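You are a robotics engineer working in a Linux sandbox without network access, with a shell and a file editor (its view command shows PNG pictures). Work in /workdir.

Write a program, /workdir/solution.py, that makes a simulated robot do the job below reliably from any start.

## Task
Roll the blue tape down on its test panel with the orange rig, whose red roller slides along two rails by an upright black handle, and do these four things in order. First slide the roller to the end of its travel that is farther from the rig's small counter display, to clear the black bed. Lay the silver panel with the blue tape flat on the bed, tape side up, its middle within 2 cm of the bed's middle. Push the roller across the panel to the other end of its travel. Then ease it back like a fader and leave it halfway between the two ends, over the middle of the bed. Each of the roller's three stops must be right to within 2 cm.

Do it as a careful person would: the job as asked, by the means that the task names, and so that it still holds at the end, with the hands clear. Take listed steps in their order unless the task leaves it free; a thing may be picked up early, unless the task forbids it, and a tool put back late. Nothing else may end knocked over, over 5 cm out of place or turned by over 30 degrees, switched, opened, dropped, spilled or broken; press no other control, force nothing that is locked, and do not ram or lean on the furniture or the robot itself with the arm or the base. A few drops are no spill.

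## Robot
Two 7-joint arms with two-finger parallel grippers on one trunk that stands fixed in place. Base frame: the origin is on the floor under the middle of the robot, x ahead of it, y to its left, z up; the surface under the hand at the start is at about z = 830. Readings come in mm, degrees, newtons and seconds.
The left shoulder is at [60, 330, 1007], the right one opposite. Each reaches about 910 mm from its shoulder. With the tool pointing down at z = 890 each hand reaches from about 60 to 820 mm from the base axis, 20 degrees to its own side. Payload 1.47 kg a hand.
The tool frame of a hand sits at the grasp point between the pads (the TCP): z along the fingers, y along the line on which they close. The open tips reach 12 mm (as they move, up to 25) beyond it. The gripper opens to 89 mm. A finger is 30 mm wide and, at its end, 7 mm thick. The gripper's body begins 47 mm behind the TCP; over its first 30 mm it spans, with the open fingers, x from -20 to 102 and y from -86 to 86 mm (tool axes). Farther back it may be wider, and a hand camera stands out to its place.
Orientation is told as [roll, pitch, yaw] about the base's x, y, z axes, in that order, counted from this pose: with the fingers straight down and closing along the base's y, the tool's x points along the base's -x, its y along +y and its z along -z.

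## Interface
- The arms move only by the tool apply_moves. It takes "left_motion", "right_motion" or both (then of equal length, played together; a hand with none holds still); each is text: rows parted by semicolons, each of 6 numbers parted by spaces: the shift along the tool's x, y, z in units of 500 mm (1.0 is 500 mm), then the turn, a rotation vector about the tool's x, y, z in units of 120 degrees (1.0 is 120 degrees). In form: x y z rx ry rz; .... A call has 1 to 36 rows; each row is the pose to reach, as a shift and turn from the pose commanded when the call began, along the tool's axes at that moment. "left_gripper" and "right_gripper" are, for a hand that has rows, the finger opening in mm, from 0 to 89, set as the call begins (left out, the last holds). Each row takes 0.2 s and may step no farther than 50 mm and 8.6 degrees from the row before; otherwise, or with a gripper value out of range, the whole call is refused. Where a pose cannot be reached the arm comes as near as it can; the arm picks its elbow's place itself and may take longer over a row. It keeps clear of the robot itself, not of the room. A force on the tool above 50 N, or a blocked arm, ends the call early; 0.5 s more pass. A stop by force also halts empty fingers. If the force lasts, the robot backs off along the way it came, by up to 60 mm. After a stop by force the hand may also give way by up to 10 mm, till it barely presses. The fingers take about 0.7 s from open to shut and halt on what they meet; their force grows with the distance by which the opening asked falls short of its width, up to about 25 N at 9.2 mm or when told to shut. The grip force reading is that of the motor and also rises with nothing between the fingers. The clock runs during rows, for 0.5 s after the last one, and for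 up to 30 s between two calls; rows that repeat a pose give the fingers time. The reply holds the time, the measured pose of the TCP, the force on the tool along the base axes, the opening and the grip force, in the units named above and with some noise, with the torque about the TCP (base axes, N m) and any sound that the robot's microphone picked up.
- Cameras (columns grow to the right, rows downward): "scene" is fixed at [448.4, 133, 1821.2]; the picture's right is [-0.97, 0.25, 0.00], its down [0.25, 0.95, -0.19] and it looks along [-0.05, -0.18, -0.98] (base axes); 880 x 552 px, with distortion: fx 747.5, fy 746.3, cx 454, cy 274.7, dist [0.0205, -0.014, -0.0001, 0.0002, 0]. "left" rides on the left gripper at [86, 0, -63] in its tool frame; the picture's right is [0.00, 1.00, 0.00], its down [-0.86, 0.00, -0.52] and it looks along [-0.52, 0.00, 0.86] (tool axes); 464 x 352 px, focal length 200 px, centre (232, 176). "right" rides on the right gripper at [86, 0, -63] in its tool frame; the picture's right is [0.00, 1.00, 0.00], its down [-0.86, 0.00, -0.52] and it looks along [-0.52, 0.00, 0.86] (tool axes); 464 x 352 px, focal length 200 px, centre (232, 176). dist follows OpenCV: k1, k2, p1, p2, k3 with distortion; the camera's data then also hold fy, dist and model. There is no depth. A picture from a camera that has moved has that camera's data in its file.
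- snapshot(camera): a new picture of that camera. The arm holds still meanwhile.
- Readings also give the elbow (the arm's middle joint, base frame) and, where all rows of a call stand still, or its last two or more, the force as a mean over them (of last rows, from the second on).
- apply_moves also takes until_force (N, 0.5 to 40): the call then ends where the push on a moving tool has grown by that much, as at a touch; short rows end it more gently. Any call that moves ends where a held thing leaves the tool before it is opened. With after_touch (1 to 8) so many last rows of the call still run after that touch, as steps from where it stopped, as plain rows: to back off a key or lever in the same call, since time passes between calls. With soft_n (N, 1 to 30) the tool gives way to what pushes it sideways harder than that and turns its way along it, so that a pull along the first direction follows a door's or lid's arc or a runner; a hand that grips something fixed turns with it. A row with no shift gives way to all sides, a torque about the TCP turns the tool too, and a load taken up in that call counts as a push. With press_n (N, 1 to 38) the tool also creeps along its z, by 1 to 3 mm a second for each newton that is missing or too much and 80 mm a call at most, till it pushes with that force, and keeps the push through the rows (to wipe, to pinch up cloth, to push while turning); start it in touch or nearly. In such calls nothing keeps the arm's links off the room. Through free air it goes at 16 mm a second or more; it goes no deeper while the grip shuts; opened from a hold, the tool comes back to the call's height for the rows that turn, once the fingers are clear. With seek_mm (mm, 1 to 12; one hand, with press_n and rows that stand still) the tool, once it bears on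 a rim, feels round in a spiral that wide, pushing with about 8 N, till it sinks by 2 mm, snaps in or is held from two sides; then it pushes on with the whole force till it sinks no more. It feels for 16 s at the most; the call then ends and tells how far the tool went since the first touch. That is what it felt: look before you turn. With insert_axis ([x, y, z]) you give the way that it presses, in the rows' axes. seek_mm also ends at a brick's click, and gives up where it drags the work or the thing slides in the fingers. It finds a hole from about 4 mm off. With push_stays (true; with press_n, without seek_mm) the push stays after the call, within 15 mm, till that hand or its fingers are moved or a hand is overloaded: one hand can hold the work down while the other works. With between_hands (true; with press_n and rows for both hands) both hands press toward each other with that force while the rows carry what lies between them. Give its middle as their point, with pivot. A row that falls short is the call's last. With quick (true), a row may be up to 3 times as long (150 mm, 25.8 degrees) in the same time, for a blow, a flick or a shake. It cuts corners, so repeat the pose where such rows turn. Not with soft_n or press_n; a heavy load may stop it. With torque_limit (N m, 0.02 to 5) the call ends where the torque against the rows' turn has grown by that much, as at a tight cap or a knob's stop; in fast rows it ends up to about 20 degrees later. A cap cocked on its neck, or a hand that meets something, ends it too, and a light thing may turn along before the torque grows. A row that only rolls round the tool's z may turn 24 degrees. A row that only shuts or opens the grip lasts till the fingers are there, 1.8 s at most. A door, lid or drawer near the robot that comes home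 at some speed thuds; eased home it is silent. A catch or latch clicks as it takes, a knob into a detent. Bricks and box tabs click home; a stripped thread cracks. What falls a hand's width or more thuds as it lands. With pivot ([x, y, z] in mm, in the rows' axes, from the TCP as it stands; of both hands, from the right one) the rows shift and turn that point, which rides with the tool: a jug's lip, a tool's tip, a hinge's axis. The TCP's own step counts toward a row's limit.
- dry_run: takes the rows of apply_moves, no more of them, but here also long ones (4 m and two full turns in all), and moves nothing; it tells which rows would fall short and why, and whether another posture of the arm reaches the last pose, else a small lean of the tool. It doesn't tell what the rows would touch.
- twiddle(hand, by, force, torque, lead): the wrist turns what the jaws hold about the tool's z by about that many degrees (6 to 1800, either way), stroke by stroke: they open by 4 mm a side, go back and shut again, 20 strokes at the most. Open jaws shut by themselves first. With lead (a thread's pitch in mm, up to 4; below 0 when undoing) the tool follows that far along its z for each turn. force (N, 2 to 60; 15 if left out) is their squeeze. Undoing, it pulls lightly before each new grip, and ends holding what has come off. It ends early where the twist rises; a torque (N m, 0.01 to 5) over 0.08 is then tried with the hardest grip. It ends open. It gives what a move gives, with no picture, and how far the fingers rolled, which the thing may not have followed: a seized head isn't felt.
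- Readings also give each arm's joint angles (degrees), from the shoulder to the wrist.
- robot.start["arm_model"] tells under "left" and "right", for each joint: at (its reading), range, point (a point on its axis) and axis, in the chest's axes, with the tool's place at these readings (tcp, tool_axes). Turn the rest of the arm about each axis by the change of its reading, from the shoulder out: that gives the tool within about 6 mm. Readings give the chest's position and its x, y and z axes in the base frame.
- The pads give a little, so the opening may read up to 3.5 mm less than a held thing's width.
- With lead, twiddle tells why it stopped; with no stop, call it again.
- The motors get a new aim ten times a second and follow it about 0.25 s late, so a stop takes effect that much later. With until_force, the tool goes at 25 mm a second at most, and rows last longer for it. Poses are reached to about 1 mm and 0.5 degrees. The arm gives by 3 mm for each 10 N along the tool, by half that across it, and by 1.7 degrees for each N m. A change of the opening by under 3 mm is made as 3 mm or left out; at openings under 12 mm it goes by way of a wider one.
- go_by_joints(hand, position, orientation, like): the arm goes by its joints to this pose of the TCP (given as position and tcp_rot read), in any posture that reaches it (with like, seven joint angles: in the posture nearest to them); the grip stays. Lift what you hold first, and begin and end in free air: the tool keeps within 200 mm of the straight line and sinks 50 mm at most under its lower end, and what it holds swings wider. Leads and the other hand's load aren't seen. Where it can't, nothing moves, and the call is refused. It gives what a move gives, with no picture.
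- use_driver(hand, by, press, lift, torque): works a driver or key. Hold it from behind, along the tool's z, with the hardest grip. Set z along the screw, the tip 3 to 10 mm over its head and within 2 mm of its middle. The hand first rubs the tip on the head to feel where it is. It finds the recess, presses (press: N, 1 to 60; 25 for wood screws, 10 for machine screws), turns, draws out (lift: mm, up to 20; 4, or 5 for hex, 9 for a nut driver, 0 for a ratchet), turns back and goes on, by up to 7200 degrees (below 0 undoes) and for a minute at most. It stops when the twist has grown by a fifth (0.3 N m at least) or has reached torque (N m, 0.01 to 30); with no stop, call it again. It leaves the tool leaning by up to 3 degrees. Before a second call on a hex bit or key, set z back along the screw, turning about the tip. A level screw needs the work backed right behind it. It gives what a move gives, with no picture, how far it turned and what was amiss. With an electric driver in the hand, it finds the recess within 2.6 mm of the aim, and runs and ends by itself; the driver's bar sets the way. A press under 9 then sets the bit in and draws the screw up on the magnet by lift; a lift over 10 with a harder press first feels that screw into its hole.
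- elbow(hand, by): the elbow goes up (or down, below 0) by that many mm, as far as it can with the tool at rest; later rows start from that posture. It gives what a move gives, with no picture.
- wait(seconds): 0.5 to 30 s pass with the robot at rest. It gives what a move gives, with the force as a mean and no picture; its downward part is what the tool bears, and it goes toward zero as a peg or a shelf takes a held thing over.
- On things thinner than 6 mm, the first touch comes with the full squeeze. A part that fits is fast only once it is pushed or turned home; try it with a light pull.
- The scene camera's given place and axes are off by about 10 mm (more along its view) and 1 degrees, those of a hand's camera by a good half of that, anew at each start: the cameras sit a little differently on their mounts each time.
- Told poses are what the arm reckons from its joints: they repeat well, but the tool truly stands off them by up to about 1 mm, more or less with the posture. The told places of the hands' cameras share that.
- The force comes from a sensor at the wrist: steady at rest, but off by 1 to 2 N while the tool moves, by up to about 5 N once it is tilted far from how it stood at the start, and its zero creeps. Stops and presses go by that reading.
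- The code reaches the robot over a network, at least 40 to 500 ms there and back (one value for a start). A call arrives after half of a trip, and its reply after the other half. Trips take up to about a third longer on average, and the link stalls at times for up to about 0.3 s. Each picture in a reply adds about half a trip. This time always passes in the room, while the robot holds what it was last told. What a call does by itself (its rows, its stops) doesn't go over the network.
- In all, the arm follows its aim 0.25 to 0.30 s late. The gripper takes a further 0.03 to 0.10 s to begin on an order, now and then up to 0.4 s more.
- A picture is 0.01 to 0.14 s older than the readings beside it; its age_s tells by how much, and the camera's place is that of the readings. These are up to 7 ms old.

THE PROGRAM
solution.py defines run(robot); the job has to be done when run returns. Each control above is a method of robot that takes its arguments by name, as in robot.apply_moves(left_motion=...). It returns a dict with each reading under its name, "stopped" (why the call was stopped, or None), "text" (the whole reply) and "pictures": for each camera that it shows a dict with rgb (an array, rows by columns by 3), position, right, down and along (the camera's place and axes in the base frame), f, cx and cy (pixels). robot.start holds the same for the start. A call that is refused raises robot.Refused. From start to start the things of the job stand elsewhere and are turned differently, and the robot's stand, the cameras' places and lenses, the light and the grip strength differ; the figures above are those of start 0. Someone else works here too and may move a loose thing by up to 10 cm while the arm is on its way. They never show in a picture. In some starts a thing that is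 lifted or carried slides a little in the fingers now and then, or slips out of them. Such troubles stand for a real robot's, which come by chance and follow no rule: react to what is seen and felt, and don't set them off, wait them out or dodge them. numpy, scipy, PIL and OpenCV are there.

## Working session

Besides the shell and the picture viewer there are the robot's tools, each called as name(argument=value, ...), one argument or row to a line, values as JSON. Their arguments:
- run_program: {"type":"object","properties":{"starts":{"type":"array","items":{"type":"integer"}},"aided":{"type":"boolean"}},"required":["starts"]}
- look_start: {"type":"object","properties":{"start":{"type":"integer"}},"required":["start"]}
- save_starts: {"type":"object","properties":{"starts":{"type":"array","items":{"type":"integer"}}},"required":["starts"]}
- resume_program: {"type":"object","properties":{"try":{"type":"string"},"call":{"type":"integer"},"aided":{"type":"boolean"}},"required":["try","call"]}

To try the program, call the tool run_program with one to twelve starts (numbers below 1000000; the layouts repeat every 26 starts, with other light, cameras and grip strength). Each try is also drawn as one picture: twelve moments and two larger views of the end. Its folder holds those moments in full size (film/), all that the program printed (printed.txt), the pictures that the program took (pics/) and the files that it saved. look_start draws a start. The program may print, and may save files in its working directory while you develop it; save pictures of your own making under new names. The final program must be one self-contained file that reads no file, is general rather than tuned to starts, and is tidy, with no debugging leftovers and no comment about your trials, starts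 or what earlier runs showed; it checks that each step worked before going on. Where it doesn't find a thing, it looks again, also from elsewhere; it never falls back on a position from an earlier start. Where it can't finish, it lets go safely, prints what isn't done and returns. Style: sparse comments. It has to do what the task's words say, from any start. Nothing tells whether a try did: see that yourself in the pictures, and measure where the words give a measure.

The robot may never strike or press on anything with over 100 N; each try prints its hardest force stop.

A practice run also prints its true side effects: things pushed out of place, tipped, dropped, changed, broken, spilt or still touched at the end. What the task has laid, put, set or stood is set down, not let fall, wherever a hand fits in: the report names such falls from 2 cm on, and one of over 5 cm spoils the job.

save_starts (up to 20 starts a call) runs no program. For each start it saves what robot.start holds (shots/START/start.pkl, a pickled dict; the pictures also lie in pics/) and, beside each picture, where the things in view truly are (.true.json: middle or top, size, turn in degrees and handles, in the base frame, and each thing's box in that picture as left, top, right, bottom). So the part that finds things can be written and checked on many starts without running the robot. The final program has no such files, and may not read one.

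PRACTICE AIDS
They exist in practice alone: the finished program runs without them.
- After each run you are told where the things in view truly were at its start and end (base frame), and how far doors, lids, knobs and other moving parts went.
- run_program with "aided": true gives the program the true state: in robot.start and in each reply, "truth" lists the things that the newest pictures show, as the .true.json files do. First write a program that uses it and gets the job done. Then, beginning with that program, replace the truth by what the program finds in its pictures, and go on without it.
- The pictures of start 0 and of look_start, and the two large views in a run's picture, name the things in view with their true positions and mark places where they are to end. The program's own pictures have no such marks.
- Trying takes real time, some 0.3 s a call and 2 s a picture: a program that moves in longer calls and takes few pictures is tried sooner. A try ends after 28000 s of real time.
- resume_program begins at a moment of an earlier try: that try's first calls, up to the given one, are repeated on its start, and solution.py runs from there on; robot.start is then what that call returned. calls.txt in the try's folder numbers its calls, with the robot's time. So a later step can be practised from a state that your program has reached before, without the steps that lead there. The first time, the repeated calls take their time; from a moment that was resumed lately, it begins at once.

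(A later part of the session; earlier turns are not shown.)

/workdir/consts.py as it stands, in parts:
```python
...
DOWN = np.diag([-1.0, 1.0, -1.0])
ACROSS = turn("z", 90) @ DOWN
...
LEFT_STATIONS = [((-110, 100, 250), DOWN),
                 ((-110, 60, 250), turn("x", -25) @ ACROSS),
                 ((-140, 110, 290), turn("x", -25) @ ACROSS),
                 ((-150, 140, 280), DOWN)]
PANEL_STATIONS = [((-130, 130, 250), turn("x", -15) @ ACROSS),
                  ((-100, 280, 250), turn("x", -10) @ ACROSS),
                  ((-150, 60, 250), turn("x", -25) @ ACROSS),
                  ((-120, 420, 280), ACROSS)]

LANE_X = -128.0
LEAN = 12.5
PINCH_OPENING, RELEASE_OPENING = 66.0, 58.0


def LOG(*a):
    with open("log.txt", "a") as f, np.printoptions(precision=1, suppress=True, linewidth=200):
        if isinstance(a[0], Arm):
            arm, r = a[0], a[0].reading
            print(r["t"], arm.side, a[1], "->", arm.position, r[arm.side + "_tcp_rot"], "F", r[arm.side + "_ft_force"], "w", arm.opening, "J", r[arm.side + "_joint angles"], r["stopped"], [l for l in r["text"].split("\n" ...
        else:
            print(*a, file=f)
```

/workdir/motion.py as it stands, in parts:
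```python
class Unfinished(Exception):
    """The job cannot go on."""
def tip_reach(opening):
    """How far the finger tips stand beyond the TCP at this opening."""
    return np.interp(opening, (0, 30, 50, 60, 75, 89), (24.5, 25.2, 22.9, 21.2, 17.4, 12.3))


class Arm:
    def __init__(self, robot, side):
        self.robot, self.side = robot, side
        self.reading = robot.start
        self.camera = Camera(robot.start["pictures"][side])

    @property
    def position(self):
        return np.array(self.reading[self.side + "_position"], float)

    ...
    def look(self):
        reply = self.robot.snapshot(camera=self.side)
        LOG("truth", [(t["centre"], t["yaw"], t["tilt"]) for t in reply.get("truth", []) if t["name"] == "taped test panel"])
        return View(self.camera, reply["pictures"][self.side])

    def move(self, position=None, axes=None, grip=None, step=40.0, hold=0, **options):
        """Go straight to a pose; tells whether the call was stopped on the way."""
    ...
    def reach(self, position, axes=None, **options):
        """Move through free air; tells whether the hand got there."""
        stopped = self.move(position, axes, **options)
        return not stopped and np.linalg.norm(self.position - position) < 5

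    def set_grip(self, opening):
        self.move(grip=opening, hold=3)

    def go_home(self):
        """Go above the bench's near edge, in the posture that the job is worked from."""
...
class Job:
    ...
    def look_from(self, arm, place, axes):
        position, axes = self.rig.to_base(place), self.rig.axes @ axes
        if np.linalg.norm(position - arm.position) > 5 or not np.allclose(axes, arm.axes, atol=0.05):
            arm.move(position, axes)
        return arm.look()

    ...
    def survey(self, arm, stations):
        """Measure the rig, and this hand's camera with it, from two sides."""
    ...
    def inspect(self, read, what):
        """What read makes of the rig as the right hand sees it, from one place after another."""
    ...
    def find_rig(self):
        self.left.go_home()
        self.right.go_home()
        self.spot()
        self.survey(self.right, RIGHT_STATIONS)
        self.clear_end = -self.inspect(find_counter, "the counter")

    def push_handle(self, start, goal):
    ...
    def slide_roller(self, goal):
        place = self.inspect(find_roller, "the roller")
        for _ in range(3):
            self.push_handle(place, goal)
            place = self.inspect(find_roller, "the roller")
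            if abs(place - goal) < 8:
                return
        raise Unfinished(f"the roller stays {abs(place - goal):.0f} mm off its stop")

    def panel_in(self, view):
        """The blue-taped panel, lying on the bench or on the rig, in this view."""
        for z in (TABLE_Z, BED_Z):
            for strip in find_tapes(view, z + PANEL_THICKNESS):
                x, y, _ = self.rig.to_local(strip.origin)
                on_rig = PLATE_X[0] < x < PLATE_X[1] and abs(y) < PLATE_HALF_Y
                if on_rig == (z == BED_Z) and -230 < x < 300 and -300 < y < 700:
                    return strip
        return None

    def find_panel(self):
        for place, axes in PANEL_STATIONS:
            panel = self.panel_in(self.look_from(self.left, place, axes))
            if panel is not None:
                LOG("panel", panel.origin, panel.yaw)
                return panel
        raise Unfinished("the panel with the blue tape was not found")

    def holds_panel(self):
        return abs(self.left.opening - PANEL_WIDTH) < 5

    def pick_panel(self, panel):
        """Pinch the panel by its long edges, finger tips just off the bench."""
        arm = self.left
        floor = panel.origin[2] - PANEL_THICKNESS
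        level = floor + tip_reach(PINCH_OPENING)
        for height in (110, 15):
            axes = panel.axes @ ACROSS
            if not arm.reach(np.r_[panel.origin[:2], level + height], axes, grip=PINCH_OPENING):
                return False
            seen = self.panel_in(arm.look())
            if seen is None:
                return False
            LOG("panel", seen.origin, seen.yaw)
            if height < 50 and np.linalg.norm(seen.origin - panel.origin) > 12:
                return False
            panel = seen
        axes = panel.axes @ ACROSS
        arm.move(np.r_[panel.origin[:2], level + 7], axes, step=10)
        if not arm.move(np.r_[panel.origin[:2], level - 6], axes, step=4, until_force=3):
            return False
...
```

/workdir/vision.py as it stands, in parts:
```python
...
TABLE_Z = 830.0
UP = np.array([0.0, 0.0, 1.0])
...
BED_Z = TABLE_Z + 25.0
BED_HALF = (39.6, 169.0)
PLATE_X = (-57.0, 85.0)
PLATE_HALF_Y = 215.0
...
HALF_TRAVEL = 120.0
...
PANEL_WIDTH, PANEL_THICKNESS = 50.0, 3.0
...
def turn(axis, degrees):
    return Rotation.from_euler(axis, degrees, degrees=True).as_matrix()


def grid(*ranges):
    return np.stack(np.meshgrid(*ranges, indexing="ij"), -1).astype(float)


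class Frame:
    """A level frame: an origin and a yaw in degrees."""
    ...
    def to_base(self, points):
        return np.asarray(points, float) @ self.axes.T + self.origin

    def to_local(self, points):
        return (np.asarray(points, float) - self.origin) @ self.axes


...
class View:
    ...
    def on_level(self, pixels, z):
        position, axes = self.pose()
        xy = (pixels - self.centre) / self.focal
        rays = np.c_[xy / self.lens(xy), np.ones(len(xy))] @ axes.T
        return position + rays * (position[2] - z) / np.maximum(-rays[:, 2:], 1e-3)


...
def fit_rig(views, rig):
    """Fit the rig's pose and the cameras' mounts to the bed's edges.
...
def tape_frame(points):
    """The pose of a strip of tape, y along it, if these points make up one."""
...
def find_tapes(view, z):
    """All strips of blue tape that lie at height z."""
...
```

View /workdir/my/m1.png

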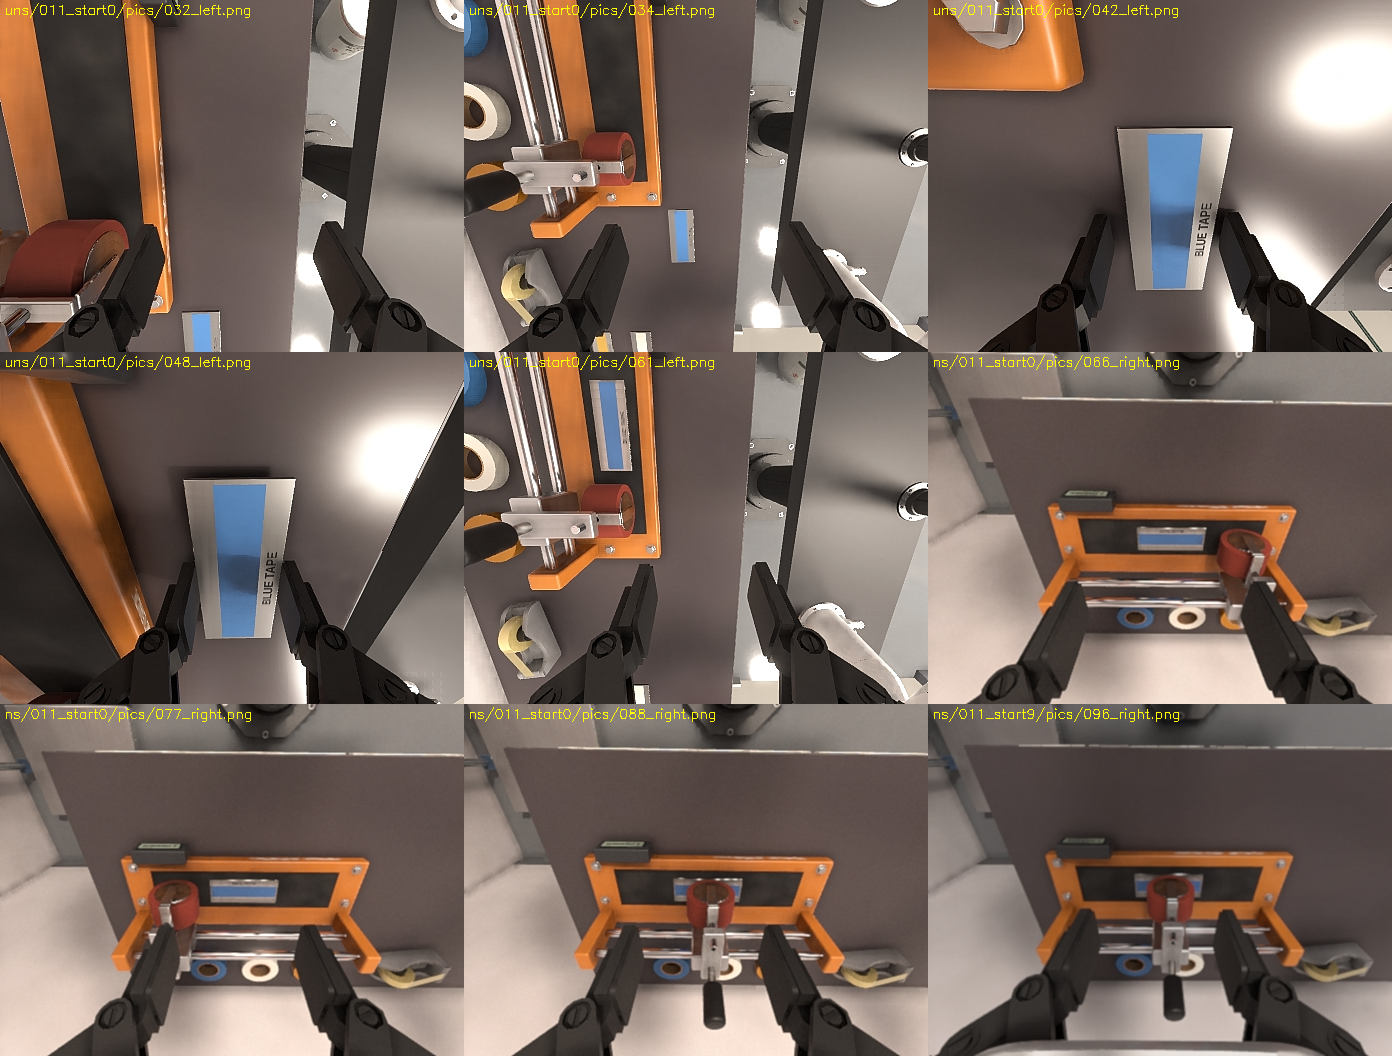

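```bash
cd /workdir; cat >> vision.py <<'E'


def find_tape_on_bed(view, rig):
    """The pose of the tape on the bed, even where the roller hides its middle, or None."""
    blue = cv2.morphologyEx(view.blue.astype(np.uint8), cv2.MORPH_OPEN, np.ones((3, 3)))
    points = view.on_level(np.argwhere(blue)[:, ::-1], BED_Z + PANEL_THICKNESS)
    return tape_frame(points[(abs(rig.to_local(points)[:, :2]) < BED_HALF).all(1)])
E
python3 - <<'E'
s=open('/workdir/consts.py').read()
s=s.replace('''PANEL_STATIONS = [((-130, 130, 250), turn("x", -15) @ ACROSS),
                  ((-100, 280, 250), turn("x", -10) @ ACROSS),
                  ((-150, 60, 250), turn("x", -25) @ ACROSS),
                  ((-120, 420, 280), ACROSS)]
''','''CLOSE_STATION = ((-140, 70, 110), turn("x", -20) @ ACROSS)
PANEL_STATIONS = [((-130, 130, 250), turn("x", -15) @ ACROSS),
                  ((-100, 280, 250), turn("x", -10) @ ACROSS),
                  ((-150, 60, 250), turn("x", -25) @ ACROSS),
                  ((-120, 420, 280), ACROSS),
                  ((20, 380, 280), ACROSS),
                  ((-140, 0, 280), DOWN)]
''')
s=s.replace('''PINCH_OPENING, RELEASE_OPENING = 66.0, 58.0
''','''PINCH_OPENING, RELEASE_OPENING, DRAG_OPENING = 66.0, 58.0, 30.0

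# Outlines for a pinch, from the panel's middle: the finger tips, and knuckles and camera above.
FINGER_OUTLINE = grid([-52, -33, 33, 52], [-18, 18], [0]).reshape(-1, 3)
HAND_OUTLINE = np.r_[grid(np.linspace(-80, 80, 5), [-25, 25], [0]).reshape(-1, 3),
                     grid([-30, 0, 30], [-108, -70], [0]).reshape(-1, 3)]
''')
open('/workdir/consts.py','w').write(s)

s=open('/workdir/motion.py').read()
a=s.index('    def panel_in(self, view):')
s=s[:a]+'''    def panel_in(self, view):
        """The blue-taped panel, lying on the rig or on the bench, in this view."""
        for strip in find_tapes(view, BED_Z + PANEL_THICKNESS):
            if over_plate(self.rig.to_local(strip.origin)):
                return strip
        for strip in find_tapes(view, TABLE_Z + PANEL_THICKNESS):
            x, y, _ = self.rig.to_local(strip.origin)
            if -230 < x < 300 and -300 < y < 700:
                return strip
        return None

    def find_panel(self):
        for place, axes in PANEL_STATIONS:
            panel = self.panel_in(self.look_from(self.left, place, axes))
            if panel is not None:
                LOG("panel", self.rig.to_local(panel.origin), panel.yaw)
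                return panel
        raise Unfinished("the panel with the blue tape was not found")

    def is_centred(self, panel, tolerance):
        return (np.linalg.norm(self.rig.to_local(panel.origin)) < tolerance
                and abs(panel.yaw - self.rig.yaw) < tolerance)

    def panel_stays(self):
        try:
            return self.is_centred(self.inspect(find_tape_on_bed, "the tape"), 16)
        except Unfinished:
            return False

    def holds_panel(self):
        return abs(self.left.opening - PANEL_WIDTH) < 5

    def can_pinch(self, panel):
        """Whether the fingers miss the plate, and the hand the posts, rails and roller."""
        x, y, _ = self.rig.to_local(panel.to_base(HAND_OUTLINE)).T
        tall = ((x > 45) & (abs(y) < PLATE_HALF_Y)) | ((x > -42) & (abs(y) < 165))
        return not (tall.any() or over_plate(self.rig.to_local(panel.to_base(FINGER_OUTLINE))).any())

    def free_place(self, panel):
        """The nearest place, away from the rig, where the panel can be pinched."""
        for distance in range(5, 200, 5):
            for way in (-self.rig.axes[:, 0], self.rig.axes[:, 1] * self.clear_end):
                if self.can_pinch(Frame(panel.origin + way * distance, panel.yaw)):
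                    return Frame(panel.origin + way * (distance + 20), panel.yaw)
        raise Unfinished("there is no room to take the panel")

    def drag_panel(self, panel, goal):
        """Slide the panel under two finger tips, which press on it away from the roller."""
        arm, axes = self.left, panel.axes @ DOWN
        side = np.sign(self.rig.to_local(panel.origin)[1] - self.clear_end * HALF_TRAVEL)
        spot = np.array([0, 18 * side, tip_reach(DRAG_OPENING)])
        touch = panel.to_base(spot)
        if (arm.reach(touch + 200 * UP, axes, grip=DRAG_OPENING)
                and arm.reach(touch + 50 * UP, axes, until_force=8)
                and arm.move(touch - 30 * UP, axes, step=4, until_force=3)):
            arm.move(hold=3, press_n=6)
            end = np.r_[goal.to_base(spot)[:2], arm.position[2]]
            arm.move(end, goal.axes @ DOWN, step=3, press_n=6)
        arm.move(np.r_[arm.position[:2], touch[2] + 200])

    def pick_panel(self, panel):
        """Pinch the panel by its long edges, with the finger tips on the bench."""
        arm = self.left
        level = TABLE_Z + tip_reach(PINCH_OPENING)
        for height, guard, drift in ((130, {}, 120), (15, {"until_force": 8}, 8)):
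            above = np.r_[panel.origin[:2], level + height]
            if not arm.reach(above, panel.axes @ ACROSS, grip=PINCH_OPENING, **guard):
                return False
            seen = self.panel_in(arm.look())
            if seen is None or not self.can_pinch(seen):
                return False
            LOG("panel", seen.origin, seen.yaw)
            if np.linalg.norm(seen.origin - panel.origin) > drift:
                return False
            panel = seen
        axes = panel.axes @ ACROSS
        arm.move(np.r_[panel.origin[:2], level + 7], axes, step=10, until_force=8)
        if not arm.move(np.r_[panel.origin[:2], level - 6], axes, step=4, until_force=3):
            return False
        seen = self.panel_in(arm.look())
        if seen is None or np.linalg.norm(seen.origin - panel.origin) > 5:
            return False
        # The tips reach farther as the jaws close, so the hand gives way upward meanwhile.
        arm.move(grip=0, hold=2, press_n=2)
        return self.holds_panel()

    def carry(self, place, axes, step=20, **options):
        there = self.left.reach(self.rig.to_base(place), axes, step=step, **options)
        return there and self.holds_panel()

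    def carry_to_bed(self):
        """Carry the panel low, round the roller, until it hangs just over the bed's middle.

        The hand leans toward the robot there, or its knuckle would meet the upper rail.
        """
        arm, depth = self.left, tip_reach(PANEL_WIDTH)
        upright = self.rig.axes @ ACROSS
        x, y, z = self.rig.to_local(arm.position)
        low, away = z + 10, y + 15 * (y > PLATE_HALF_Y)
        if not (self.carry((x, y, low), None, step=4)
                and self.carry((LANE_X, away, low), None)
                and self.carry((LANE_X, 0, low), upright)):
            return
        held = find_tapes(arm.look(), arm.position[2] - depth + PANEL_THICKNESS)
        if not held:
            return
        along = self.rig.to_local(arm.position)[1] - self.rig.to_local(held[0].origin)[1]
        LOG("held", self.rig.to_local(held[0].origin), held[0].yaw)
        lean = turn("y", -LEAN) @ ACROSS
        down = np.array([0, along, PANEL_WIDTH / 2 * np.sin(np.radians(LEAN))]) - lean[:, 2] * depth
        if (self.carry((LANE_X, along, depth + 10), upright, step=10)
                and self.carry((-35, along, depth + 10), upright)
                and self.carry(down + (-15, 0, 8), self.rig.axes @ lean, step=10)):
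            self.carry(down + (0, 0, 6), self.rig.axes @ lean, until_force=5)

    def release_panel(self):
        """Set down what the left hand holds, let go, and rise clear of the rig."""
        arm = self.left
        if self.holds_panel():
            arm.move(arm.position - 50 * UP, step=4, until_force=3)
        if self.holds_panel():
            arm.set_grip(RELEASE_OPENING)
        x, y, z = self.rig.to_local(arm.position)
        if abs(y) < PLATE_HALF_Y and x > -30 and z < 120:
            arm.move(self.rig.to_base((x - 8, y, z + 12)), step=6)
            x = -50
        arm.move(self.rig.to_base((x, y, max(z, 130))))

    def lay_panel(self):
        for _ in range(12):
            panel = self.find_panel()
            if panel.origin[2] > BED_Z:
                if self.is_centred(panel, 10):
                    return
                self.drag_panel(panel, self.rig)
            elif not self.can_pinch(panel):
                self.drag_panel(panel, self.free_place(panel))
            else:
                if self.pick_panel(panel):
                    self.carry_to_bed()
                self.release_panel()
        raise Unfinished("the panel could not be laid on the bed")

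    def survey_left(self):
        self.survey(self.left, LEFT_STATIONS)
        self.views.append(self.look_from(self.left, *CLOSE_STATION))
        self.rig, support = fit_rig(self.views, self.rig)
        LOG("near", self.rig.origin, self.rig.yaw, support, self.left.camera.mount)

    def work(self):
        self.find_rig()
        clear = self.clear_end * HALF_TRAVEL
        for attempt in range(3):
            self.slide_roller(clear)
            self.right.go_home()
            if attempt == 0:
                self.survey_left()
            self.lay_panel()
            self.left.go_home()
            if not self.panel_stays():
                continue
            self.slide_roller(-clear)
            if not self.panel_stays():
                continue
            self.slide_roller(0.0)
            if self.panel_stays():
                return
        raise Unfinished("the panel does not stay in the middle of the bed")


def run(robot):
    job = Job(robot)
    try:
        job.work()
    except Unfinished as reason:
        print("Not done:", reason)
'''
s=s.replace('''        if np.linalg.norm(position - arm.position) > 5 or not np.allclose(axes, arm.axes, atol=0.05):
            arm.move(position, axes)
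''','''        if np.linalg.norm(position - arm.position) > 5 or not np.allclose(axes, arm.axes, atol=0.05):
            arm.move(position, axes, grip=89)
''')
s=s.replace('''class Arm:
''','''def over_plate(points):
    x, y, _ = np.transpose(points)
    return (x > PLATE_X[0]) & (x < PLATE_X[1]) & (abs(y) < PLATE_HALF_Y)


class Arm:
''')
s=s.replace('''        place = self.inspect(find_roller, "the roller")
        for _ in range(3):
            self.push_handle(place, goal)
            place = self.inspect(find_roller, "the roller")
            if abs(place - goal) < 8:
                return
        raise Unfinished(f"the roller stays {abs(place - goal):.0f} mm off its stop")
''','''        for tries_left in (3, 2, 1, 0):
            place = self.inspect(find_roller, "the roller")
            if abs(place - goal) < 8:
                return
            if tries_left:
                self.push_handle(place, goal)
        raise Unfinished(f"the roller stays {abs(place - goal):.0f} mm off its stop")
''')
open('/workdir/motion.py','w').write(s)
E
cat > harness_drop.py <<'E'


# ---- practice only: let the panel go on purpose at a chosen x on the way over the plate's edge
_carry = Job.carry
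DROPS = {0: -88, 1: -78, 5: -68, 7: -60, 8: -52, 10: -40, 11: -25, 12: -64, 13: -73, 14: -56, 15: -100, 16: -82}
def _test_carry(self, place, axes, step=20, **o):
    if place[0] == -35 and not getattr(self, "dropped", False):
        self.dropped = True
        _carry(self, (self.drop_x, place[1], place[2]), axes)
        self.left.set_grip(66)
        LOG("DROPPED at", self.drop_x)
        return False
    return _carry(self, place, axes, step, **o)
Job.carry = _test_carry
_find = Job.find_panel
START = {(-96,299):0,(-84,312):1,(-94,299):5,(-81,344):7,(-115,382):8,(-89,348):10,(-114,338):11,(-19,308):12,(-165,385):13,(-79,319):14,(-36,349):15,(-97,430):16}
def _test_find(self):
    p = _find(self)
    if not hasattr(self, "drop_x"):
        q = self.rig.to_local(p.origin)[:2]
        k = min(START, key=lambda s: np.linalg.norm(q - s))
        self.drop_x = DROPS[START[k]]
    return p
Job.find_panel = _test_find
def run(robot):
    job = Job(robot)
    try:
        job.find_rig(); job.slide_roller(120); job.right.go_home(); job.survey_left(); job.lay_panel()
    except Unfinished as r:
        print("Not done:", r)
E
cat vision.py consts.py motion.py harness_drop.py > solution.py; python3 -c "import solution"
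cat > lg.py <<'E'
import sys,re
for d in sys.argv[2:]:
    print('==',d); on=False
    for l in open(d+'/log.txt'):
        if re.match(sys.argv[1],l): on=True
        if not on or l.startswith('truth []'): continue
        l=re.sub(r' J \[[^]]*\]','',l.rstrip()); l=re.sub(r'stopped in row (\d+) \(\w+ hand\): ([^;]*);.*',r'STOP\1 \2',l)
        l=l.replace('the force on the tool changed by as much as was asked','touch').replace(' None []','')
        if l.startswith('truth'): l=l.split('), (')[0]
        print(re.sub(r' +',' ',l)[:190])
E
```

```text
(no output)
```

run_program(
  starts=[0,1,7,8,10,12],
  aided=true,
)

```text
start 0: the program ran to its end; ended at 122 s after 75 calls; force stops 0; side effects: none; picture: runs/012_start0/film.png
truly, at the start (base frame, mm): roll-down rig handle middle [593.0, -180.0, 947.0], slid to 170.0 (shut 0.0, open 240.0); taped test panel middle [434.0, 169.0, 831.0], turned -89.0 degrees; roll-down rig bed top [530.0, -130.0, 855.0], turned -90.0 degrees; roll-down rig fork middle [530.0, -180.0, 937.0], slid to -0.0 (shut 0.0, open 12.0); roll-down rig roller middle [530.0, -180.0, 897.0], turned to -0.0 degrees (shut 0.0, open 360.0)
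truly, at the end (base frame, mm): roll-down rig handle middle [593.0, -10.0, 947.0], slid to -0.0 (shut 0.0, open 240.0); taped test panel middle [531.0, -131.0, 856.0], turned -90.0 degrees; roll-down rig bed top [530.0, -130.0, 855.0], turned -90.0 degrees; roll-down rig fork middle [530.0, -10.0, 937.0], slid to -0.0 (shut 0.0, open 12.0); roll-down rig roller middle [530.0, -10.0, 897.0], turned to -0.0 degrees (shut 0.0, open 360.0)
truly, parts that move: roll-down rig handle slides from 0 (shut) to 240 (open) mm: 170 at the start, -0 to 170 on the way, -0 at the end; roll-down rig fork slides from 0 (shut) to 12 (open) mm: -0 at the start, -0 to -0 on the way, -0 at the end; roll-down rig roller turns from 0 (shut) to 360 (open) degrees: -0 at the start, -0 to -0 on the way, -0 at the end; second goods-in bench drawer slides from 0 (shut) to 360 (open) mm: 0 at the start, 0 to 0 on the way, 0 at the end; first goods-in bench drawer slides from 0 (shut) to 360 (open) mm: 0 at the start, 0 to 0 on the way, 0 at the end

start 1: the program ran to its end; ended at 124 s after 75 calls; force stops 0; side effects: none; picture: runs/012_start1/film.png
truly, at the start (base frame, mm): roll-down rig handle middle [543.0, -130.0, 947.0], slid to 170.0 (shut 0.0, open 240.0); taped test panel middle [396.0, 232.0, 831.0], turned -89.0 degrees; roll-down rig bed top [480.0, -80.0, 855.0], turned -90.0 degrees; roll-down rig fork middle [480.0, -130.0, 937.0], slid to -0.0 (shut 0.0, open 12.0); roll-down rig roller middle [480.0, -130.0, 897.0], turned to -0.0 degrees (shut 0.0, open 360.0)
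truly, at the end (base frame, mm): roll-down rig handle middle [543.0, 40.0, 947.0], slid to -0.0 (shut 0.0, open 240.0); taped test panel middle [479.0, -82.0, 856.0], turned -90.0 degrees; roll-down rig bed top [480.0, -80.0, 855.0], turned -90.0 degrees; roll-down rig fork middle [480.0, 40.0, 937.0], slid to -0.0 (shut 0.0, open 12.0); roll-down rig roller middle [480.0, 40.0, 897.0], turned to -0.0 degrees (shut 0.0, open 360.0)
truly, parts that move: roll-down rig handle slides from 0 (shut) to 240 (open) mm: 170 at the start, -0 to 170 on the way, -0 at the end; roll-down rig fork slides from 0 (shut) to 12 (open) mm: -0 at the start, -0 to -0 on the way, -0 at the end; roll-down rig roller turns from 0 (shut) to 360 (open) degrees: -0 at the start, -0 to -0 on the way, -0 at the end; second goods-in bench drawer slides from 0 (shut) to 360 (open) mm: 0 at the start, 0 to 0 on the way, 0 at the end; first goods-in bench drawer slides from 0 (shut) to 360 (open) mm: 0 at the start, 0 to 0 on the way, 0 at the end

start 7: the program ran to its end; ended at 127 s after 75 calls; force stops 0; side effects: none; picture: runs/012_start7/film.png
truly, at the start (base frame, mm): roll-down rig handle middle [543.0, -180.0, 947.0], slid to 170.0 (shut 0.0, open 240.0); taped test panel middle [399.0, 214.0, 831.0], turned -89.0 degrees; roll-down rig bed top [480.0, -130.0, 855.0], turned -90.0 degrees; roll-down rig fork middle [480.0, -180.0, 937.0], slid to -0.0 (shut 0.0, open 12.0); roll-down rig roller middle [480.0, -180.0, 897.0], turned to -0.0 degrees (shut 0.0, open 360.0)
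truly, at the end (base frame, mm): roll-down rig handle middle [543.0, -10.0, 947.0], slid to -0.0 (shut 0.0, open 240.0); taped test panel middle [480.0, -129.0, 856.0], turned -90.0 degrees; roll-down rig bed top [480.0, -130.0, 855.0], turned -90.0 degrees; roll-down rig fork middle [480.0, -10.0, 937.0], slid to -0.0 (shut 0.0, open 12.0); roll-down rig roller middle [480.0, -10.0, 897.0], turned to -0.0 degrees (shut 0.0, open 360.0)
truly, parts that move: roll-down rig handle slides from 0 (shut) to 240 (open) mm: 170 at the start, -0 to 170.7 on the way, -0 at the end; roll-down rig fork slides from 0 (shut) to 12 (open) mm: -0 at the start, -0 to -0 on the way, -0 at the end; roll-down rig roller turns from 0 (shut) to 360 (open) degrees: -0 at the start, -0 to -0 on the way, -0 at the end; second goods-in bench drawer slides from 0 (shut) to 360 (open) mm: 0 at the start, 0 to 0 on the way, 0 at the end; first goods-in bench drawer slides from 0 (shut) to 360 (open) mm: 0 at the start, 0 to 0 on the way, 0 at the end; bench vice jaw slides from 0 (shut) to 80 (open) mm: 0 at the start, 0 to 0 on the way, 0 at the end; bench vice screw bar turns from 0 (shut) to 200 (open) degrees: 0 at the start, 0 to 0 on the way, 0 at the end

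start 8: the program ran to its end; ended at 147 s after 96 calls; force stops 0; side effects: none; picture: runs/012_start8/film.png
truly, at the start (base frame, mm): roll-down rig handle middle [593.0, -180.0, 947.0], slid to 170.0 (shut 0.0, open 240.0); taped test panel middle [415.0, 252.0, 831.0], turned -89.0 degrees; roll-down rig bed top [530.0, -130.0, 855.0], turned -90.0 degrees; roll-down rig fork middle [530.0, -180.0, 937.0], slid to -0.0 (shut 0.0, open 12.0); roll-down rig roller middle [530.0, -180.0, 897.0], turned to -0.0 degrees (shut 0.0, open 360.0)
truly, at the end (base frame, mm): roll-down rig handle middle [593.0, -10.0, 947.0], slid to -0.0 (shut 0.0, open 240.0); taped test panel middle [531.0, -132.0, 856.0], turned -90.0 degrees; roll-down rig bed top [530.0, -130.0, 855.0], turned -90.0 degrees; roll-down rig fork middle [530.0, -10.0, 937.0], slid to -0.0 (shut 0.0, open 12.0); roll-down rig roller middle [530.0, -10.0, 897.0], turned to -0.0 degrees (shut 0.0, open 360.0)
truly, parts that move: roll-down rig handle slides from 0 (shut) to 240 (open) mm: 170 at the start, 0 to 170 on the way, -0 at the end; roll-down rig fork slides from 0 (shut) to 12 (open) mm: -0 at the start, -0 to -0 on the way, -0 at the end; roll-down rig roller turns from 0 (shut) to 360 (open) degrees: -0 at the start, -0 to -0 on the way, -0 at the end; bench vice jaw slides from 0 (shut) to 80 (open) mm: 0 at the start, 0 to 0 on the way, 0 at the end; second goods-in bench drawer slides from 0 (shut) to 360 (open) mm: 0 at the start, 0 to 0 on the way, 0 at the end; first goods-in bench drawer slides from 0 (shut) to 360 (open) mm: 0 at the start, 0 to 0 on the way, 0 at the end; bench vice screw bar turns from 0 (shut) to 200 (open) degrees: 0 at the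 start, 0 to 0 on the way, 0 at the end

start 10: the program ran to its end; ended at 95 s after 53 calls; force stops 0; side effects: none; picture: runs/012_start10/film.png
truly, at the start (base frame, mm): roll-down rig handle middle [543.0, -180.0, 947.0], slid to 170.0 (shut 0.0, open 240.0); taped test panel middle [391.0, 218.0, 831.0], turned -89.0 degrees; roll-down rig bed top [480.0, -130.0, 855.0], turned -90.0 degrees; roll-down rig fork middle [480.0, -180.0, 937.0], slid to -0.0 (shut 0.0, open 12.0); roll-down rig roller middle [480.0, -180.0, 897.0], turned to -0.0 degrees (shut 0.0, open 360.0)
truly, at the end (base frame, mm): roll-down rig handle middle [543.0, -10.0, 947.0], slid to -0.0 (shut 0.0, open 240.0); taped test panel middle [474.0, -133.0, 856.0], turned -88.0 degrees; roll-down rig bed top [480.0, -130.0, 855.0], turned -90.0 degrees; roll-down rig fork middle [480.0, -10.0, 937.0], slid to -0.0 (shut 0.0, open 12.0); roll-down rig roller middle [480.0, -10.0, 897.0], turned to -0.0 degrees (shut 0.0, open 360.0)
truly, parts that move: roll-down rig handle slides from 0 (shut) to 240 (open) mm: 170 at the start, 0 to 170 on the way, -0 at the end; roll-down rig fork slides from 0 (shut) to 12 (open) mm: -0 at the start, -0 to -0 on the way, -0 at the end; roll-down rig roller turns from 0 (shut) to 360 (open) degrees: -0 at the start, -0 to -0 on the way, -0 at the end; bench vice jaw slides from 0 (shut) to 80 (open) mm: 0 at the start, 0 to 0 on the way, 0 at the end; bench vice screw bar turns from 0 (shut) to 200 (open) degrees: 0 at the start, 0 to 0 on the way, 0 at the end

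start 12: the program ran to its end; ended at 143 s after 84 calls; force stops 0; side effects: none; picture: runs/012_start12/film.png
truly, at the start (base frame, mm): roll-down rig handle middle [593.0, -130.0, 947.0], slid to 170.0 (shut 0.0, open 240.0); taped test panel middle [511.0, 228.0, 831.0], turned -89.0 degrees; roll-down rig bed top [530.0, -80.0, 855.0], turned -90.0 degrees; roll-down rig fork middle [530.0, -130.0, 937.0], slid to -0.0 (shut 0.0, open 12.0); roll-down rig roller middle [530.0, -130.0, 897.0], turned to -0.0 degrees (shut 0.0, open 360.0)
truly, at the end (base frame, mm): roll-down rig handle middle [593.0, 40.0, 947.0], slid to -0.0 (shut 0.0, open 240.0); taped test panel middle [529.0, -81.0, 856.0], turned -89.0 degrees; roll-down rig bed top [530.0, -80.0, 855.0], turned -90.0 degrees; roll-down rig fork middle [530.0, 40.0, 937.0], slid to -0.0 (shut 0.0, open 12.0); roll-down rig roller middle [530.0, 40.0, 897.0], turned to -0.0 degrees (shut 0.0, open 360.0)
truly, parts that move: roll-down rig handle slides from 0 (shut) to 240 (open) mm: 170 at the start, -0 to 170 on the way, -0 at the end; roll-down rig fork slides from 0 (shut) to 12 (open) mm: -0 at the start, -0 to -0 on the way, -0 at the end; roll-down rig roller turns from 0 (shut) to 360 (open) degrees: -0 at the start, -0 to -0 on the way, -0 at the end; second goods-in bench drawer slides from 0 (shut) to 360 (open) mm: 0 at the start, 0 to 0 on the way, 0 at the end; first goods-in bench drawer slides from 0 (shut) to 360 (open) mm: 0 at the start, 0 to 0 on the way, 0 at the end
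```

```bash
cd /workdir; for s in 7 8 10 12 1; do python3 lg.py DROPPED runs/012_start$s | awk '/^held/{exit} {print}' | grep -v "^panel \[[0-9]\{3\}\." | awk 'NR<=2 || /^truth/ || /^panel/ || /w 3[0-9]\./ || /w 29\./' | head -42; done
```

```text
== runs/012_start7
DROPPED at -60
truth [([391.0, -128.0, 831.0], -90.0, 0)]
panel [-86.5 2. -22. ] -0.149017333984375
75.4 left [ 391.7 -146.6 1058.2] -> [ 391.9 -147. 1059.7] [0.0, 0.1, -0.5] F [0.0, 0.4, -0.1] w 30.4
82.1 left [ 391.7 -146.6 908.2] -> [ 391.8 -146.6 907.4] [0.0, 0.1, 0.1] F [0.1, -0.1, -0.2] w 30.4
85.7 left [ 391.7 -146.6 828.2] -> [ 391.7 -146.9 857.7] [0.0, 0.1, 0.1] F [0.0, 0.2, 0.4] w 30.4 STOP15 touch
87.1 left None -> [ 391.8 -147.4 857.6] [-0.2, -0.1, -0.3] F [-0.7, 0.3, 5.5] w 30.4
92.0 left [ 331.7 -146.9 857.6] -> [ 333.3 -147.3 857.6] [0.1, -0.2, 0.1] F [1.5, 0.7, 5.9] w 30.4
93.8 left [ 333.3 -147.3 1058.2] -> [ 332.3 -146. 1054.4] [0.1, 0.0, 0.0] F [0.2, -0.1, -0.5] w 30.4
truth [([337.0, -131.0, 831.0], -90.0, 0)]
panel [-140.9 -0.5 -22. ] 0.05024750158190727
truth [([337.0, -131.0, 831.0], -90.0, 0)]
panel [ 337.3 -131.4 833. ] -0.56256103515625
truth [([337.0, -131.0, 831.0], -90.0, 0)]
panel [ 338.2 -131.6 833. ] 0.07340247184038162
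truth [([337.0, -131.0, 831.0], -90.0, 0)]
truth [([350.0, -129.0, 843.0], -90.0, 0)]
== runs/012_start8
DROPPED at -52
truth [([434.0, -127.0, 831.0], -95.0, 0)]
panel [-95.1 4.1 -22. ] -4.316200256347656
101.1 left [ 433.6 -143.4 1058.2] -> [ 433.5 -144. 1057.9] [0.0, 0.1, -4.6] F [0.1, 0.0, 0.2] w 30.1
107.6 left [ 433.6 -143.4 908.2] -> [ 433.4 -143. 907.1] [0.1, 0.2, -3.9] F [0.2, -0.2, 0.1] w 30.1
111.1 left [ 433.6 -143.4 828.2] -> [ 433.9 -143.5 857.8] [0.0, -0.1, -4.3] F [0.4, -0.6, 0.5] w 30.1 STOP15 touch
112.5 left None -> [ 434. -143.9 857.6] [0.0, -0.1, -4.3] F [-1.5, 1.7, 6.5] w 30.4
116.4 left [ 383.6 -143.5 857.6] -> [ 385.9 -143.5 857.7] [0.0, -0.3, -4.3] F [3.0, -0.6, 6.3] w 30.4
118.3 left [ 385.9 -143.5 1058.2] -> [ 384.6 -142.9 1054.5] [0.0, -0.1, -4.3] F [-0.1, -0.2, 0.3] w 30.1
truth [([389.0, -129.0, 831.0], -96.0, 0)]
panel [-139.5 1.8 -22. ] -5.362396240234375
truth [([389.0, -129.0, 831.0], -96.0, 0)]
panel [ 390.8 -128.2 833. ] -5.7592926025390625
truth [([389.0, -129.0, 831.0], -96.0, 0)]
panel [ 391.4 -128.2 833. ] -5.292289733886719
truth [([389.0, -129.0, 831.0], -96.0, 0)]
truth [([402.0, -129.0, 842.0], -89.0, 0)]
== runs/012_start10
DROPPED at -40
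truth [([441.0, -133.0, 856.0], -89.0, 0)]
panel [-36.3 -2.4 3. ] 1.8163578510284424
75.5 left [ 445.3 -149.3 1083.2] -> [ 447.2 -149.3 1085.1] [-0.1, -0.2, 1.8] F [0.1, 0.3, 0.2] w 30.1
82.2 left [ 445.3 -149.3 933.2] -> [ 444.9 -149.1 932.4] [0.1, -0.1, 2.0] F [0.2, 0.2, 0.2] w 30.1
85.8 left [ 445.3 -149.3 853.2] -> [ 444.9 -149.3 882.9] [0.1, -0.1, 2.0] F [0.1, 0.6, 1.0] w 30.1 STOP15 touch
87.2 left None -> [ 445.1 -149.7 882.8] [0.0, -0.2, 2.0] F [-0.9, 2.1, 6.2] w 30.4
90.4 left [ 481.2 -146.6 882.8] -> [ 480.2 -147.6 882.8] [-0.1, 0.2, 0.5] F [-2.4, -0.5, 6.1] w 30.4
92.2 left [ 480.2 -147.6 1083.2] -> [ 481.9 -147.4 1079.3] [0.0, 0.4, 0.6] F [0.3, 0.3, -0.5] w 30.1
truth [([474.0, -133.0, 856.0], -88.0, 0)]
panel [-4.3 -1.4 3. ] 2.5579752922058105
== runs/012_start12
DROPPED at -64
truth [([439.0, -82.0, 831.0], -93.0, 0)]
panel [-89.5 -1.1 -22. ] -2.10638427734375
93.0 left [ 438.3 -99.2 1058.2] -> [ 437.4 -100. 1057.7] [0.1, -0.2, -2.3] F [0.0, 0.2, -0.3] w 30.4
99.6 left [438.3 -99.2 908.2] -> [438.8 -99.4 908.2] [0.0, -0.2, -2.1] F [-0.6, -0.3, 0.0] w 30.4
103.3 left [438.3 -99.2 828.2] -> [438.1 -99.4 857.9] [0.0, 0.1, -2.2] F [-0.4, -0.1, 1.0] w 30.4 STOP15 touch
104.7 left None -> [438.1 -99.6 857.8] [-0.1, 0.0, -2.2] F [-0.9, 0.7, 5.9] w 30.4
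109.2 left [383.3 -99.8 857.8] -> [385.3 -99.5 857.6] [0.0, 0.0, -2.0] F [2.8, 0.9, 6.9] w 30.4
111.1 left [ 385.3 -99.5 1058.2] -> [ 384.1 -99.8 1054.5] [0.1, 0.3, -2.1] F [0.1, -0.2, -0.7] w 30.4
truth [([393.0, -84.0, 831.0], -94.0, 0)]
panel [-135.2 -3.4 -22. ] -3.2338333129882812
truth [([393.0, -84.0, 831.0], -94.0, 0)]
truth [([393.0, -84.0, 831.0], -94.0, 0)]
truth [([393.0, -84.0, 831.0], -94.0, 0)]
truth [([400.0, -80.0, 842.0], -90.0, 1)]
== runs/012_start1
DROPPED at -78
truth [([394.0, -83.0, 831.0], -90.0, 0)]
panel [-85.7 -3.4 -22. ] 0.5551960468292236
74.4 left [ 393. -101.2 1058.2] -> [ 393.4 -101.4 1057.1] [0.4, 0.4, 0.5] F [0.3, 0.2, 0.0] w 30.4
81.0 left [ 393. -101.2 908.2] -> [ 392.8 -101.5 907.9] [-0.2, -0.2, 0.6] F [0.1, -0.3, 0.0] w 30.4
84.6 left [ 393. -101.2 828.2] -> [ 393. -101.1 857.4] [-0.2, -0.2, 0.6] F [0.2, -0.2, 0.6] w 30.4 STOP15 touch
86.1 left None -> [ 393.2 -101.5 857.3] [-0.2, -0.2, 0.6] F [-1.2, 1.6, 6.8] w 30.8
90.9 left [ 333. -101.3 857.3] -> [ 335.3 -101.4 857.4] [-0.1, -0.1, 0.7] F [2.7, 0.7, 7.3] w 30.4
92.8 left [ 335.3 -101.4 1058.2] -> [ 333.9 -101.4 1054.4] [0.0, 0.2, 0.7] F [0.6, 0.0, -0.7] w 30.4
truth [([350.0, -86.0, 831.0], -93.0, 0)]
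panel [-129. -5.6 -22. ] -2.5891036987304688
truth [([350.0, -86.0, 831.0], -93.0, 0)]
truth [([350.0, -86.0, 831.0], -93.0, 0)]
truth [([350.0, -86.0, 831.0], -93.0, 0)]
truth [([350.0, -81.0, 842.0], -90.0, 0)]
```

```bash
cd /workdir; for s in 8 12; do python3 lg.py near runs/012_start$s | awk '/^DROPPED/{exit} {print}' | grep -v "^panel \[[0-9 ]\{3,4\}\." | head -70; done
```

```text
== runs/012_start8
near [ 530.1 -129.5 855. ] 0.09875953486933232 [98, 100, 101, 100, 92, 90, 49] [-3.9 -0.9 2.7 0.5 1.2 -0.5]
42.2 left [ 399.9 0.3 1105. ] -> [ 399.6 0.9 1105.4] [0.2, 15.0, 90.4] F [-0.2, -0.1, 0.8] w 88.8
truth [([415.0, 252.0, 831.0], -89.0, 0)]
panel [-112.8 382.2 -22. ] 0.6316207051277161
44.4 left [416.7 252.5 979.7] -> [417. 252.5 979.7] [-0.2, 0.1, 90.2] F [-0.1, -0.2, -0.1] w 65.9
truth [([415.0, 252.0, 831.0], -89.0, 0
49.6 left [417.7 253.2 864.7] -> [417.1 253.4 864.4] [0.0, -0.1, 91.2] F [0.1, 0.1, 0.1] w 65.9
truth [([466.0, 281.0, 831.0], -90.0, 0
51.1 left [417.1 253.4 985. ] -> [417.8 252.9 985. ] [0.0, -0.2, 91.3] F [0.3, 0.0, -0.5] w 65.9
54.0 left [ 399.9 0.3 1105. ] -> [ 401.4 1.3 1105.4] [0.0, 14.9, 90.1] F [0.1, -0.3, 0.5] w 88.8
truth [([466.0, 281.0, 831.0], -90.0, 0)]
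panel [-62.8 411.2 -22. ] 0.25031715631484985
57.0 left [466.6 281.6 979.7] -> [465.6 279.5 978.3] [0.2, 0.3, 90.4] F [0.2, -0.1, 0.0] w 65.9
truth [([466.0, 281.0, 831.0], -90.0, 0
62.2 left [468.1 281.1 864.7] -> [468.3 281.8 865.7] [0.1, -0.2, 90.3] F [0.1, -0.2, 0.1] w 65.9
truth [([466.0, 281.0, 831.0], -90.0, 0
63.2 left [468.7 281.8 856.7] -> [468.2 281.9 856.6] [-0.2, 0.1, 89.8] F [0.2, -0.1, 0.0] w 65.9
64.6 left [468.7 281.8 843.7] -> [469.3 281.8 849.8] [-0.2, 0.0, 89.8] F [-0.2, 0.1, 0.5] w 65.9 STOP4 touch
truth [([466.0, 281.0, 831.0], -90.0, 0
66.0 left None -> [469.1 281.6 852.7] [0.0, 0.0, 89.9] F [-0.7, 0.2, 2.6] w 49.9
67.2 left [469.1 281.6 862.7] -> [468.7 281.6 861.8] [0.0, 0.0, 90.0] F [0.3, -0.1, -1.7] w 49.9
68.5 left [401.4 296.5 862.7] -> [401.7 297. 863.1] [0.0, 0.0, 90.0] F [0.5, -0.1, -1.5] w 49.9
72.1 left [ 402.1 -129.7 862.7] -> [401.6 -0.1 862. ] [0.1, -0.2, 90.0] F [0.3, 0.2, -0.2] w 0.0 STOP16 the held thing left the tool
73.4 left [401.6 -0.1 985. ] -> [401.2 -0.1 984.7] [0.0, -0.1, 90.0] F [0.3, -0.1, -0.6] w 0.0
74.8 left [ 399.9 0.3 1105. ] -> [ 400.3 0. 1105.5] [-0.2, 14.9, 89.9] F [0.1, -0.5, 0.1] w 88.8
truth [([403.0, 60.0, 831.0], -90.0, 0)]
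panel [-125.7 190.5 -22. ] 0.31684544682502747
76.2 left [404. 60.9 979.7] -> [403.5 61.3 979.2] [0.4, 0.0, 90.3] F [0.1, -0.2, -0.1] w 65.9
truth [([403.0, 60.0, 831.0], -90.0, 0)]
81.5 left [405.2 61.1 864.7] -> [404.9 60.7 865.2] [0.1, 0.1, 90.3] F [0.2, -0.1, 0.1] w 65.9
truth [([403.0, 60.0, 831.0], -90.0, 0)]
82.4 left [405.4 60.6 856.7] -> [405.6 60.5 855.8] [-0.2, -0.3, 90.8] F [0.0, -0.2, -0.1] w 65.9
83.8 left [405.4 60.6 843.7] -> [406.3 60.6 849.6] [-0.2, -0.2, 90.3] F [0.3, 0.2, 0.9] w 65.9 STOP4 touch
truth [([403.0, 60.0, 831.0], -90.0, 0)]
85.6 left None -> [406.4 60.4 852.8] [0.0, 0.2, 90.3] F [1.6, -0.9, 3.1] w 49.9
86.8 left [406.4 60.4 862.8] -> [406. 61. 861.9] [-0.1, 0.2, 90.3] F [0.4, 0.1, -1.5] w 49.9
87.5 left [401.8 60.4 862.8] -> [401.8 60.4 862.1] [-0.1, 0.2, 90.3] F [0.2, 0.0, -1.4] w 49.9
90.1 left [ 402.1 -129.7 862.8] -> [ 401.7 -129.9 862.9] [-0.1, 0.1, 90.0] F [0.1, 0.0, -1.6] w 49.9
truth [([402.0, -130.0, 842.0], -90.0, 0)]
held [-125.7 0.9 -12. ] 0.7475033402442932
91.5 left [ 402.1 -130.8 887.9] -> [ 402.2 -130.9 888.2] [0.3, 0.0, 90.0] F [0.1, 0.0, -1.6] w 49.9
92.8 left [ 478.1 -130.6 887.9] -> [ 478.3 -130.5 888.2] [-0.3, -0.2, 90.1] F [0.1, 0.0, -1.2] w 49.9
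94.4 left None -> [ 478.2 -130.4 887.9] [-0.3, -0.3, 90.1] F [0.1, -0.1, 0.0] w 65.6
== runs/012_start12
near [528.5 -78.9 855. ] 0.7223564821857735 [98, 100, 100, 100, 92, 91, 49] [-5. -0.8 6.5 0. 0.1 -1.1]
46.7 left [ 396.9 49.4 1105. ] -> [ 397. 50.3 1104.8] [-0.2, 15.3, 90.8] F [-0.4, -0.6, -0.3] w 88.8
truth [([511.0, 228.0, 831.0], -89.0, 0)]
panel [-16.9 307.5 -22. ] 1.4733364582061768
49.1 left [507.7 228.3 979.7] -> [506.4 228.9 980. ] [0.2, -0.3, 91.6] F [-0.3, -0.4, 0.2] w 66.0
truth [([511.0, 228.0, 831.0], -89.0, 0
54.6 left [510.1 228.2 864.7] -> [509.7 227.5 863.7] [0.0, -0.1, 91.6] F [-0.2, 0.0, 0.1] w 66.0
truth [([589.0, 285.0, 831.0], -87.0, 0
56.2 left [509.7 227.5 985. ] -> [509.6 227.7 985. ] [-0.1, -0.1, 91.6] F [0.2, -0.5, -0.3] w 66.0
58.3 left [ 396.9 49.4 1105. ] -> [ 396.6 49.5 1106.3] [-0.2, 14.9, 90.5] F [-0.2, -0.6, -0.5] w 88.8
truth [([589.0, 285.0, 831.0], -87.0, 0)]
60.0 left [ 425. 199.8 1105. ] -> [ 425.6 200.5 1103.9] [0.2, 10.5, 90.9] F [-0.6, -0.8, -0.1] w 88.8
truth [([589.0, 285.0, 831.0], -87.0, 0)]
62.8 left [586.7 285.9 979.7] -> [586. 286.2 981. ] [-0.1, 0.0, 93.8] F [0.2, 0.3, -0.2] w 66.0
truth [([589.0, 285.0, 831.0], -87.0, 0
68.3 left [588.6 285.3 864.7] -> [588.2 285.5 864.5] [-0.1, 0.0, 93.8] F [-0.2, -0.1, 0.3] w 66.0
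truth [([589.0, 285.0, 831.0], -87.0, 0
69.5 left [588.5 285.3 856.7] -> [589.1 285. 856.8] [0.2, -0.4, 93.8] F [0.0, 0.0, 0.4] w 66.0
71.0 left [588.5 285.3 843.7] -> [589.1 285.5 849.8] [-0.1, 0.0, 93.7] F [-0.8, -0.2, 0.8] w 66.0 STOP4 touch
truth [([589.0, 285.0, 831.0], -87.0, 0
72.9 left None -> [589. 285.6 852.9] [-0.2, 0.0, 93.7] F [0.6, -0.6, 2.0] w 49.9
74.9 left [589. 285.6 862.9] -> [588.6 286.2 860.5] [-0.2, 0.0, 93.7] F [-0.1, 0.2, -1.7] w 49.9
77.6 left [395.7 298.2 862.9] -> [396.3 296.9 864.6] [0.1, 0.2, 93.8] F [0.2, 0.0, -1.3] w 49.9
82.0 left [400.5 -80.5 862.9] -> [400. -80.3 861.5] [-0.4, 0.0, 90.6] F [0.0, 0.5, -1.7] w 49.9
truth [([400.0, -81.0, 840.0], -90.0, 0)]
held [-128.5 0.5 -13.4] 1.0630316734313965
83.5 left [400.5 -80.8 887.9] -> [401.1 -80.6 888.1] [0.0, -0.3, 90.7] F [-0.3, -0.6, -1.3] w 49.9
85.0 left [464.5 -80. 887.9] -> [464.8 -79.8 887.9] [0.4, 0.1, 90.7] F [-0.5, -0.6, -1.5] w 49.9
86.6 left None -> [464.8 -79.7 887.7] [0.4, 0.1, 90.7] F [0.1, -0.1, -0.2] w 65.5
```

```bash
cd /workdir; for d in runs/011_start*; do echo -n "$d: "; grep "right \[" $d/log.txt | grep " w 2[0-9]\." | sed -E 's/.*F (\[[^]]*\]) w ([0-9.]+) J \[[^]]*\] (.{4}).*/\1 \3/' | tr '\n' ' '; grep "^survey" $d/log.txt | head -1 | cut -c1-45; done; grep -h "the roller" runs/011_*/log.txt | awk '{print $3}' | sort -n | uniq -c | tr '\n' ';'
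```

```text
runs/011_start0: [2.8, -1.1, -0.2] stop [-4.1, 0.9, 2.7] stop [3.6, -2.0, 1.7] None survey [ 530.7 -129.9  855. ] 0.2552419619563
runs/011_start1: [3.3, -1.4, 0.4] stop [1.4, 2.0, 1.3] stop [1.6, -0.3, -0.1] None survey [478.5 -80.1 855. ] 0.6041742171498469
runs/011_start10: [2.8, -1.1, 0.6] stop [-4.1, 2.2, 2.8] stop [8.5, -1.4, 0.6] None survey [ 480.3 -129.1  855. ] 0.2932542709317
runs/011_start11: [3.5, -1.1, 0.6] stop [1.9, 1.4, 2.0] stop [-1.6, -1.5, 0.1] None survey [478.8 -80.7 855. ] 0.2575986446066939
runs/011_start12: [0.6, -0.9, 0.1] stop [0.3, 2.6, -0.4] stop [3.0, -0.4, -0.3] None survey [528.5 -79.7 855. ] 0.0285412330814470
runs/011_start2: [-0.2, -1.5, 0.2] stop survey [ 530.8 -129.7  855. ] -0.106585619208
runs/011_start3: [1.6, -3.1, 0.6] stop [1.6, 0.7, 3.0] stop [1.3, -1.1, 3.2] None survey [ 529.4 -129.3  855. ] 0.2910651705450
runs/011_start5: [3.8, -1.1, 0.5] stop [-0.4, 2.5, 0.1] stop [2.3, 0.1, -0.1] None survey [ 528.3 -180.2  855. ] 0.1622271736572
runs/011_start6: [3.7, -1.3, 1.0] stop [0.8, 2.1, 0.8] stop [-4.2, -0.9, 2.2] None survey [ 530.6 -130.1  855. ] 0.0880305083802
runs/011_start7: [3.6, -0.8, 0.2] stop [-3.8, 1.4, 0.8] stop [1.9, -0.5, 0.2] None survey [ 478.7 -130.4  855. ] 0.1903790049720
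runs/011_start8: [1.8, -0.2, -1.7] stop [1.2, 2.3, -2.0] stop [-0.7, 0.3, 0.9] None survey [ 530.7 -130.   855. ] 0.0336739737441
runs/011_start9: [-0.3, -2.7, 0.9] stop [-0.9, 1.1, -0.2] stop [6.7, -0.5, 1.2] None survey [580.  -80.3 855. ] 0.0239201362555493
      2 -119.5;      3 -119.0;     12 -118.5;      4 -118.0;      1 -117.5;      2 -50.5;      5 -50.0;      4 -49.5;      1 -49.0;      1 -2.0;      2 0.0;      4 0.5;      1 1.0;      3 1.5;      3 117.5;      4 118.0;      4 118.5;      8 119.0;      4 119.5;
```

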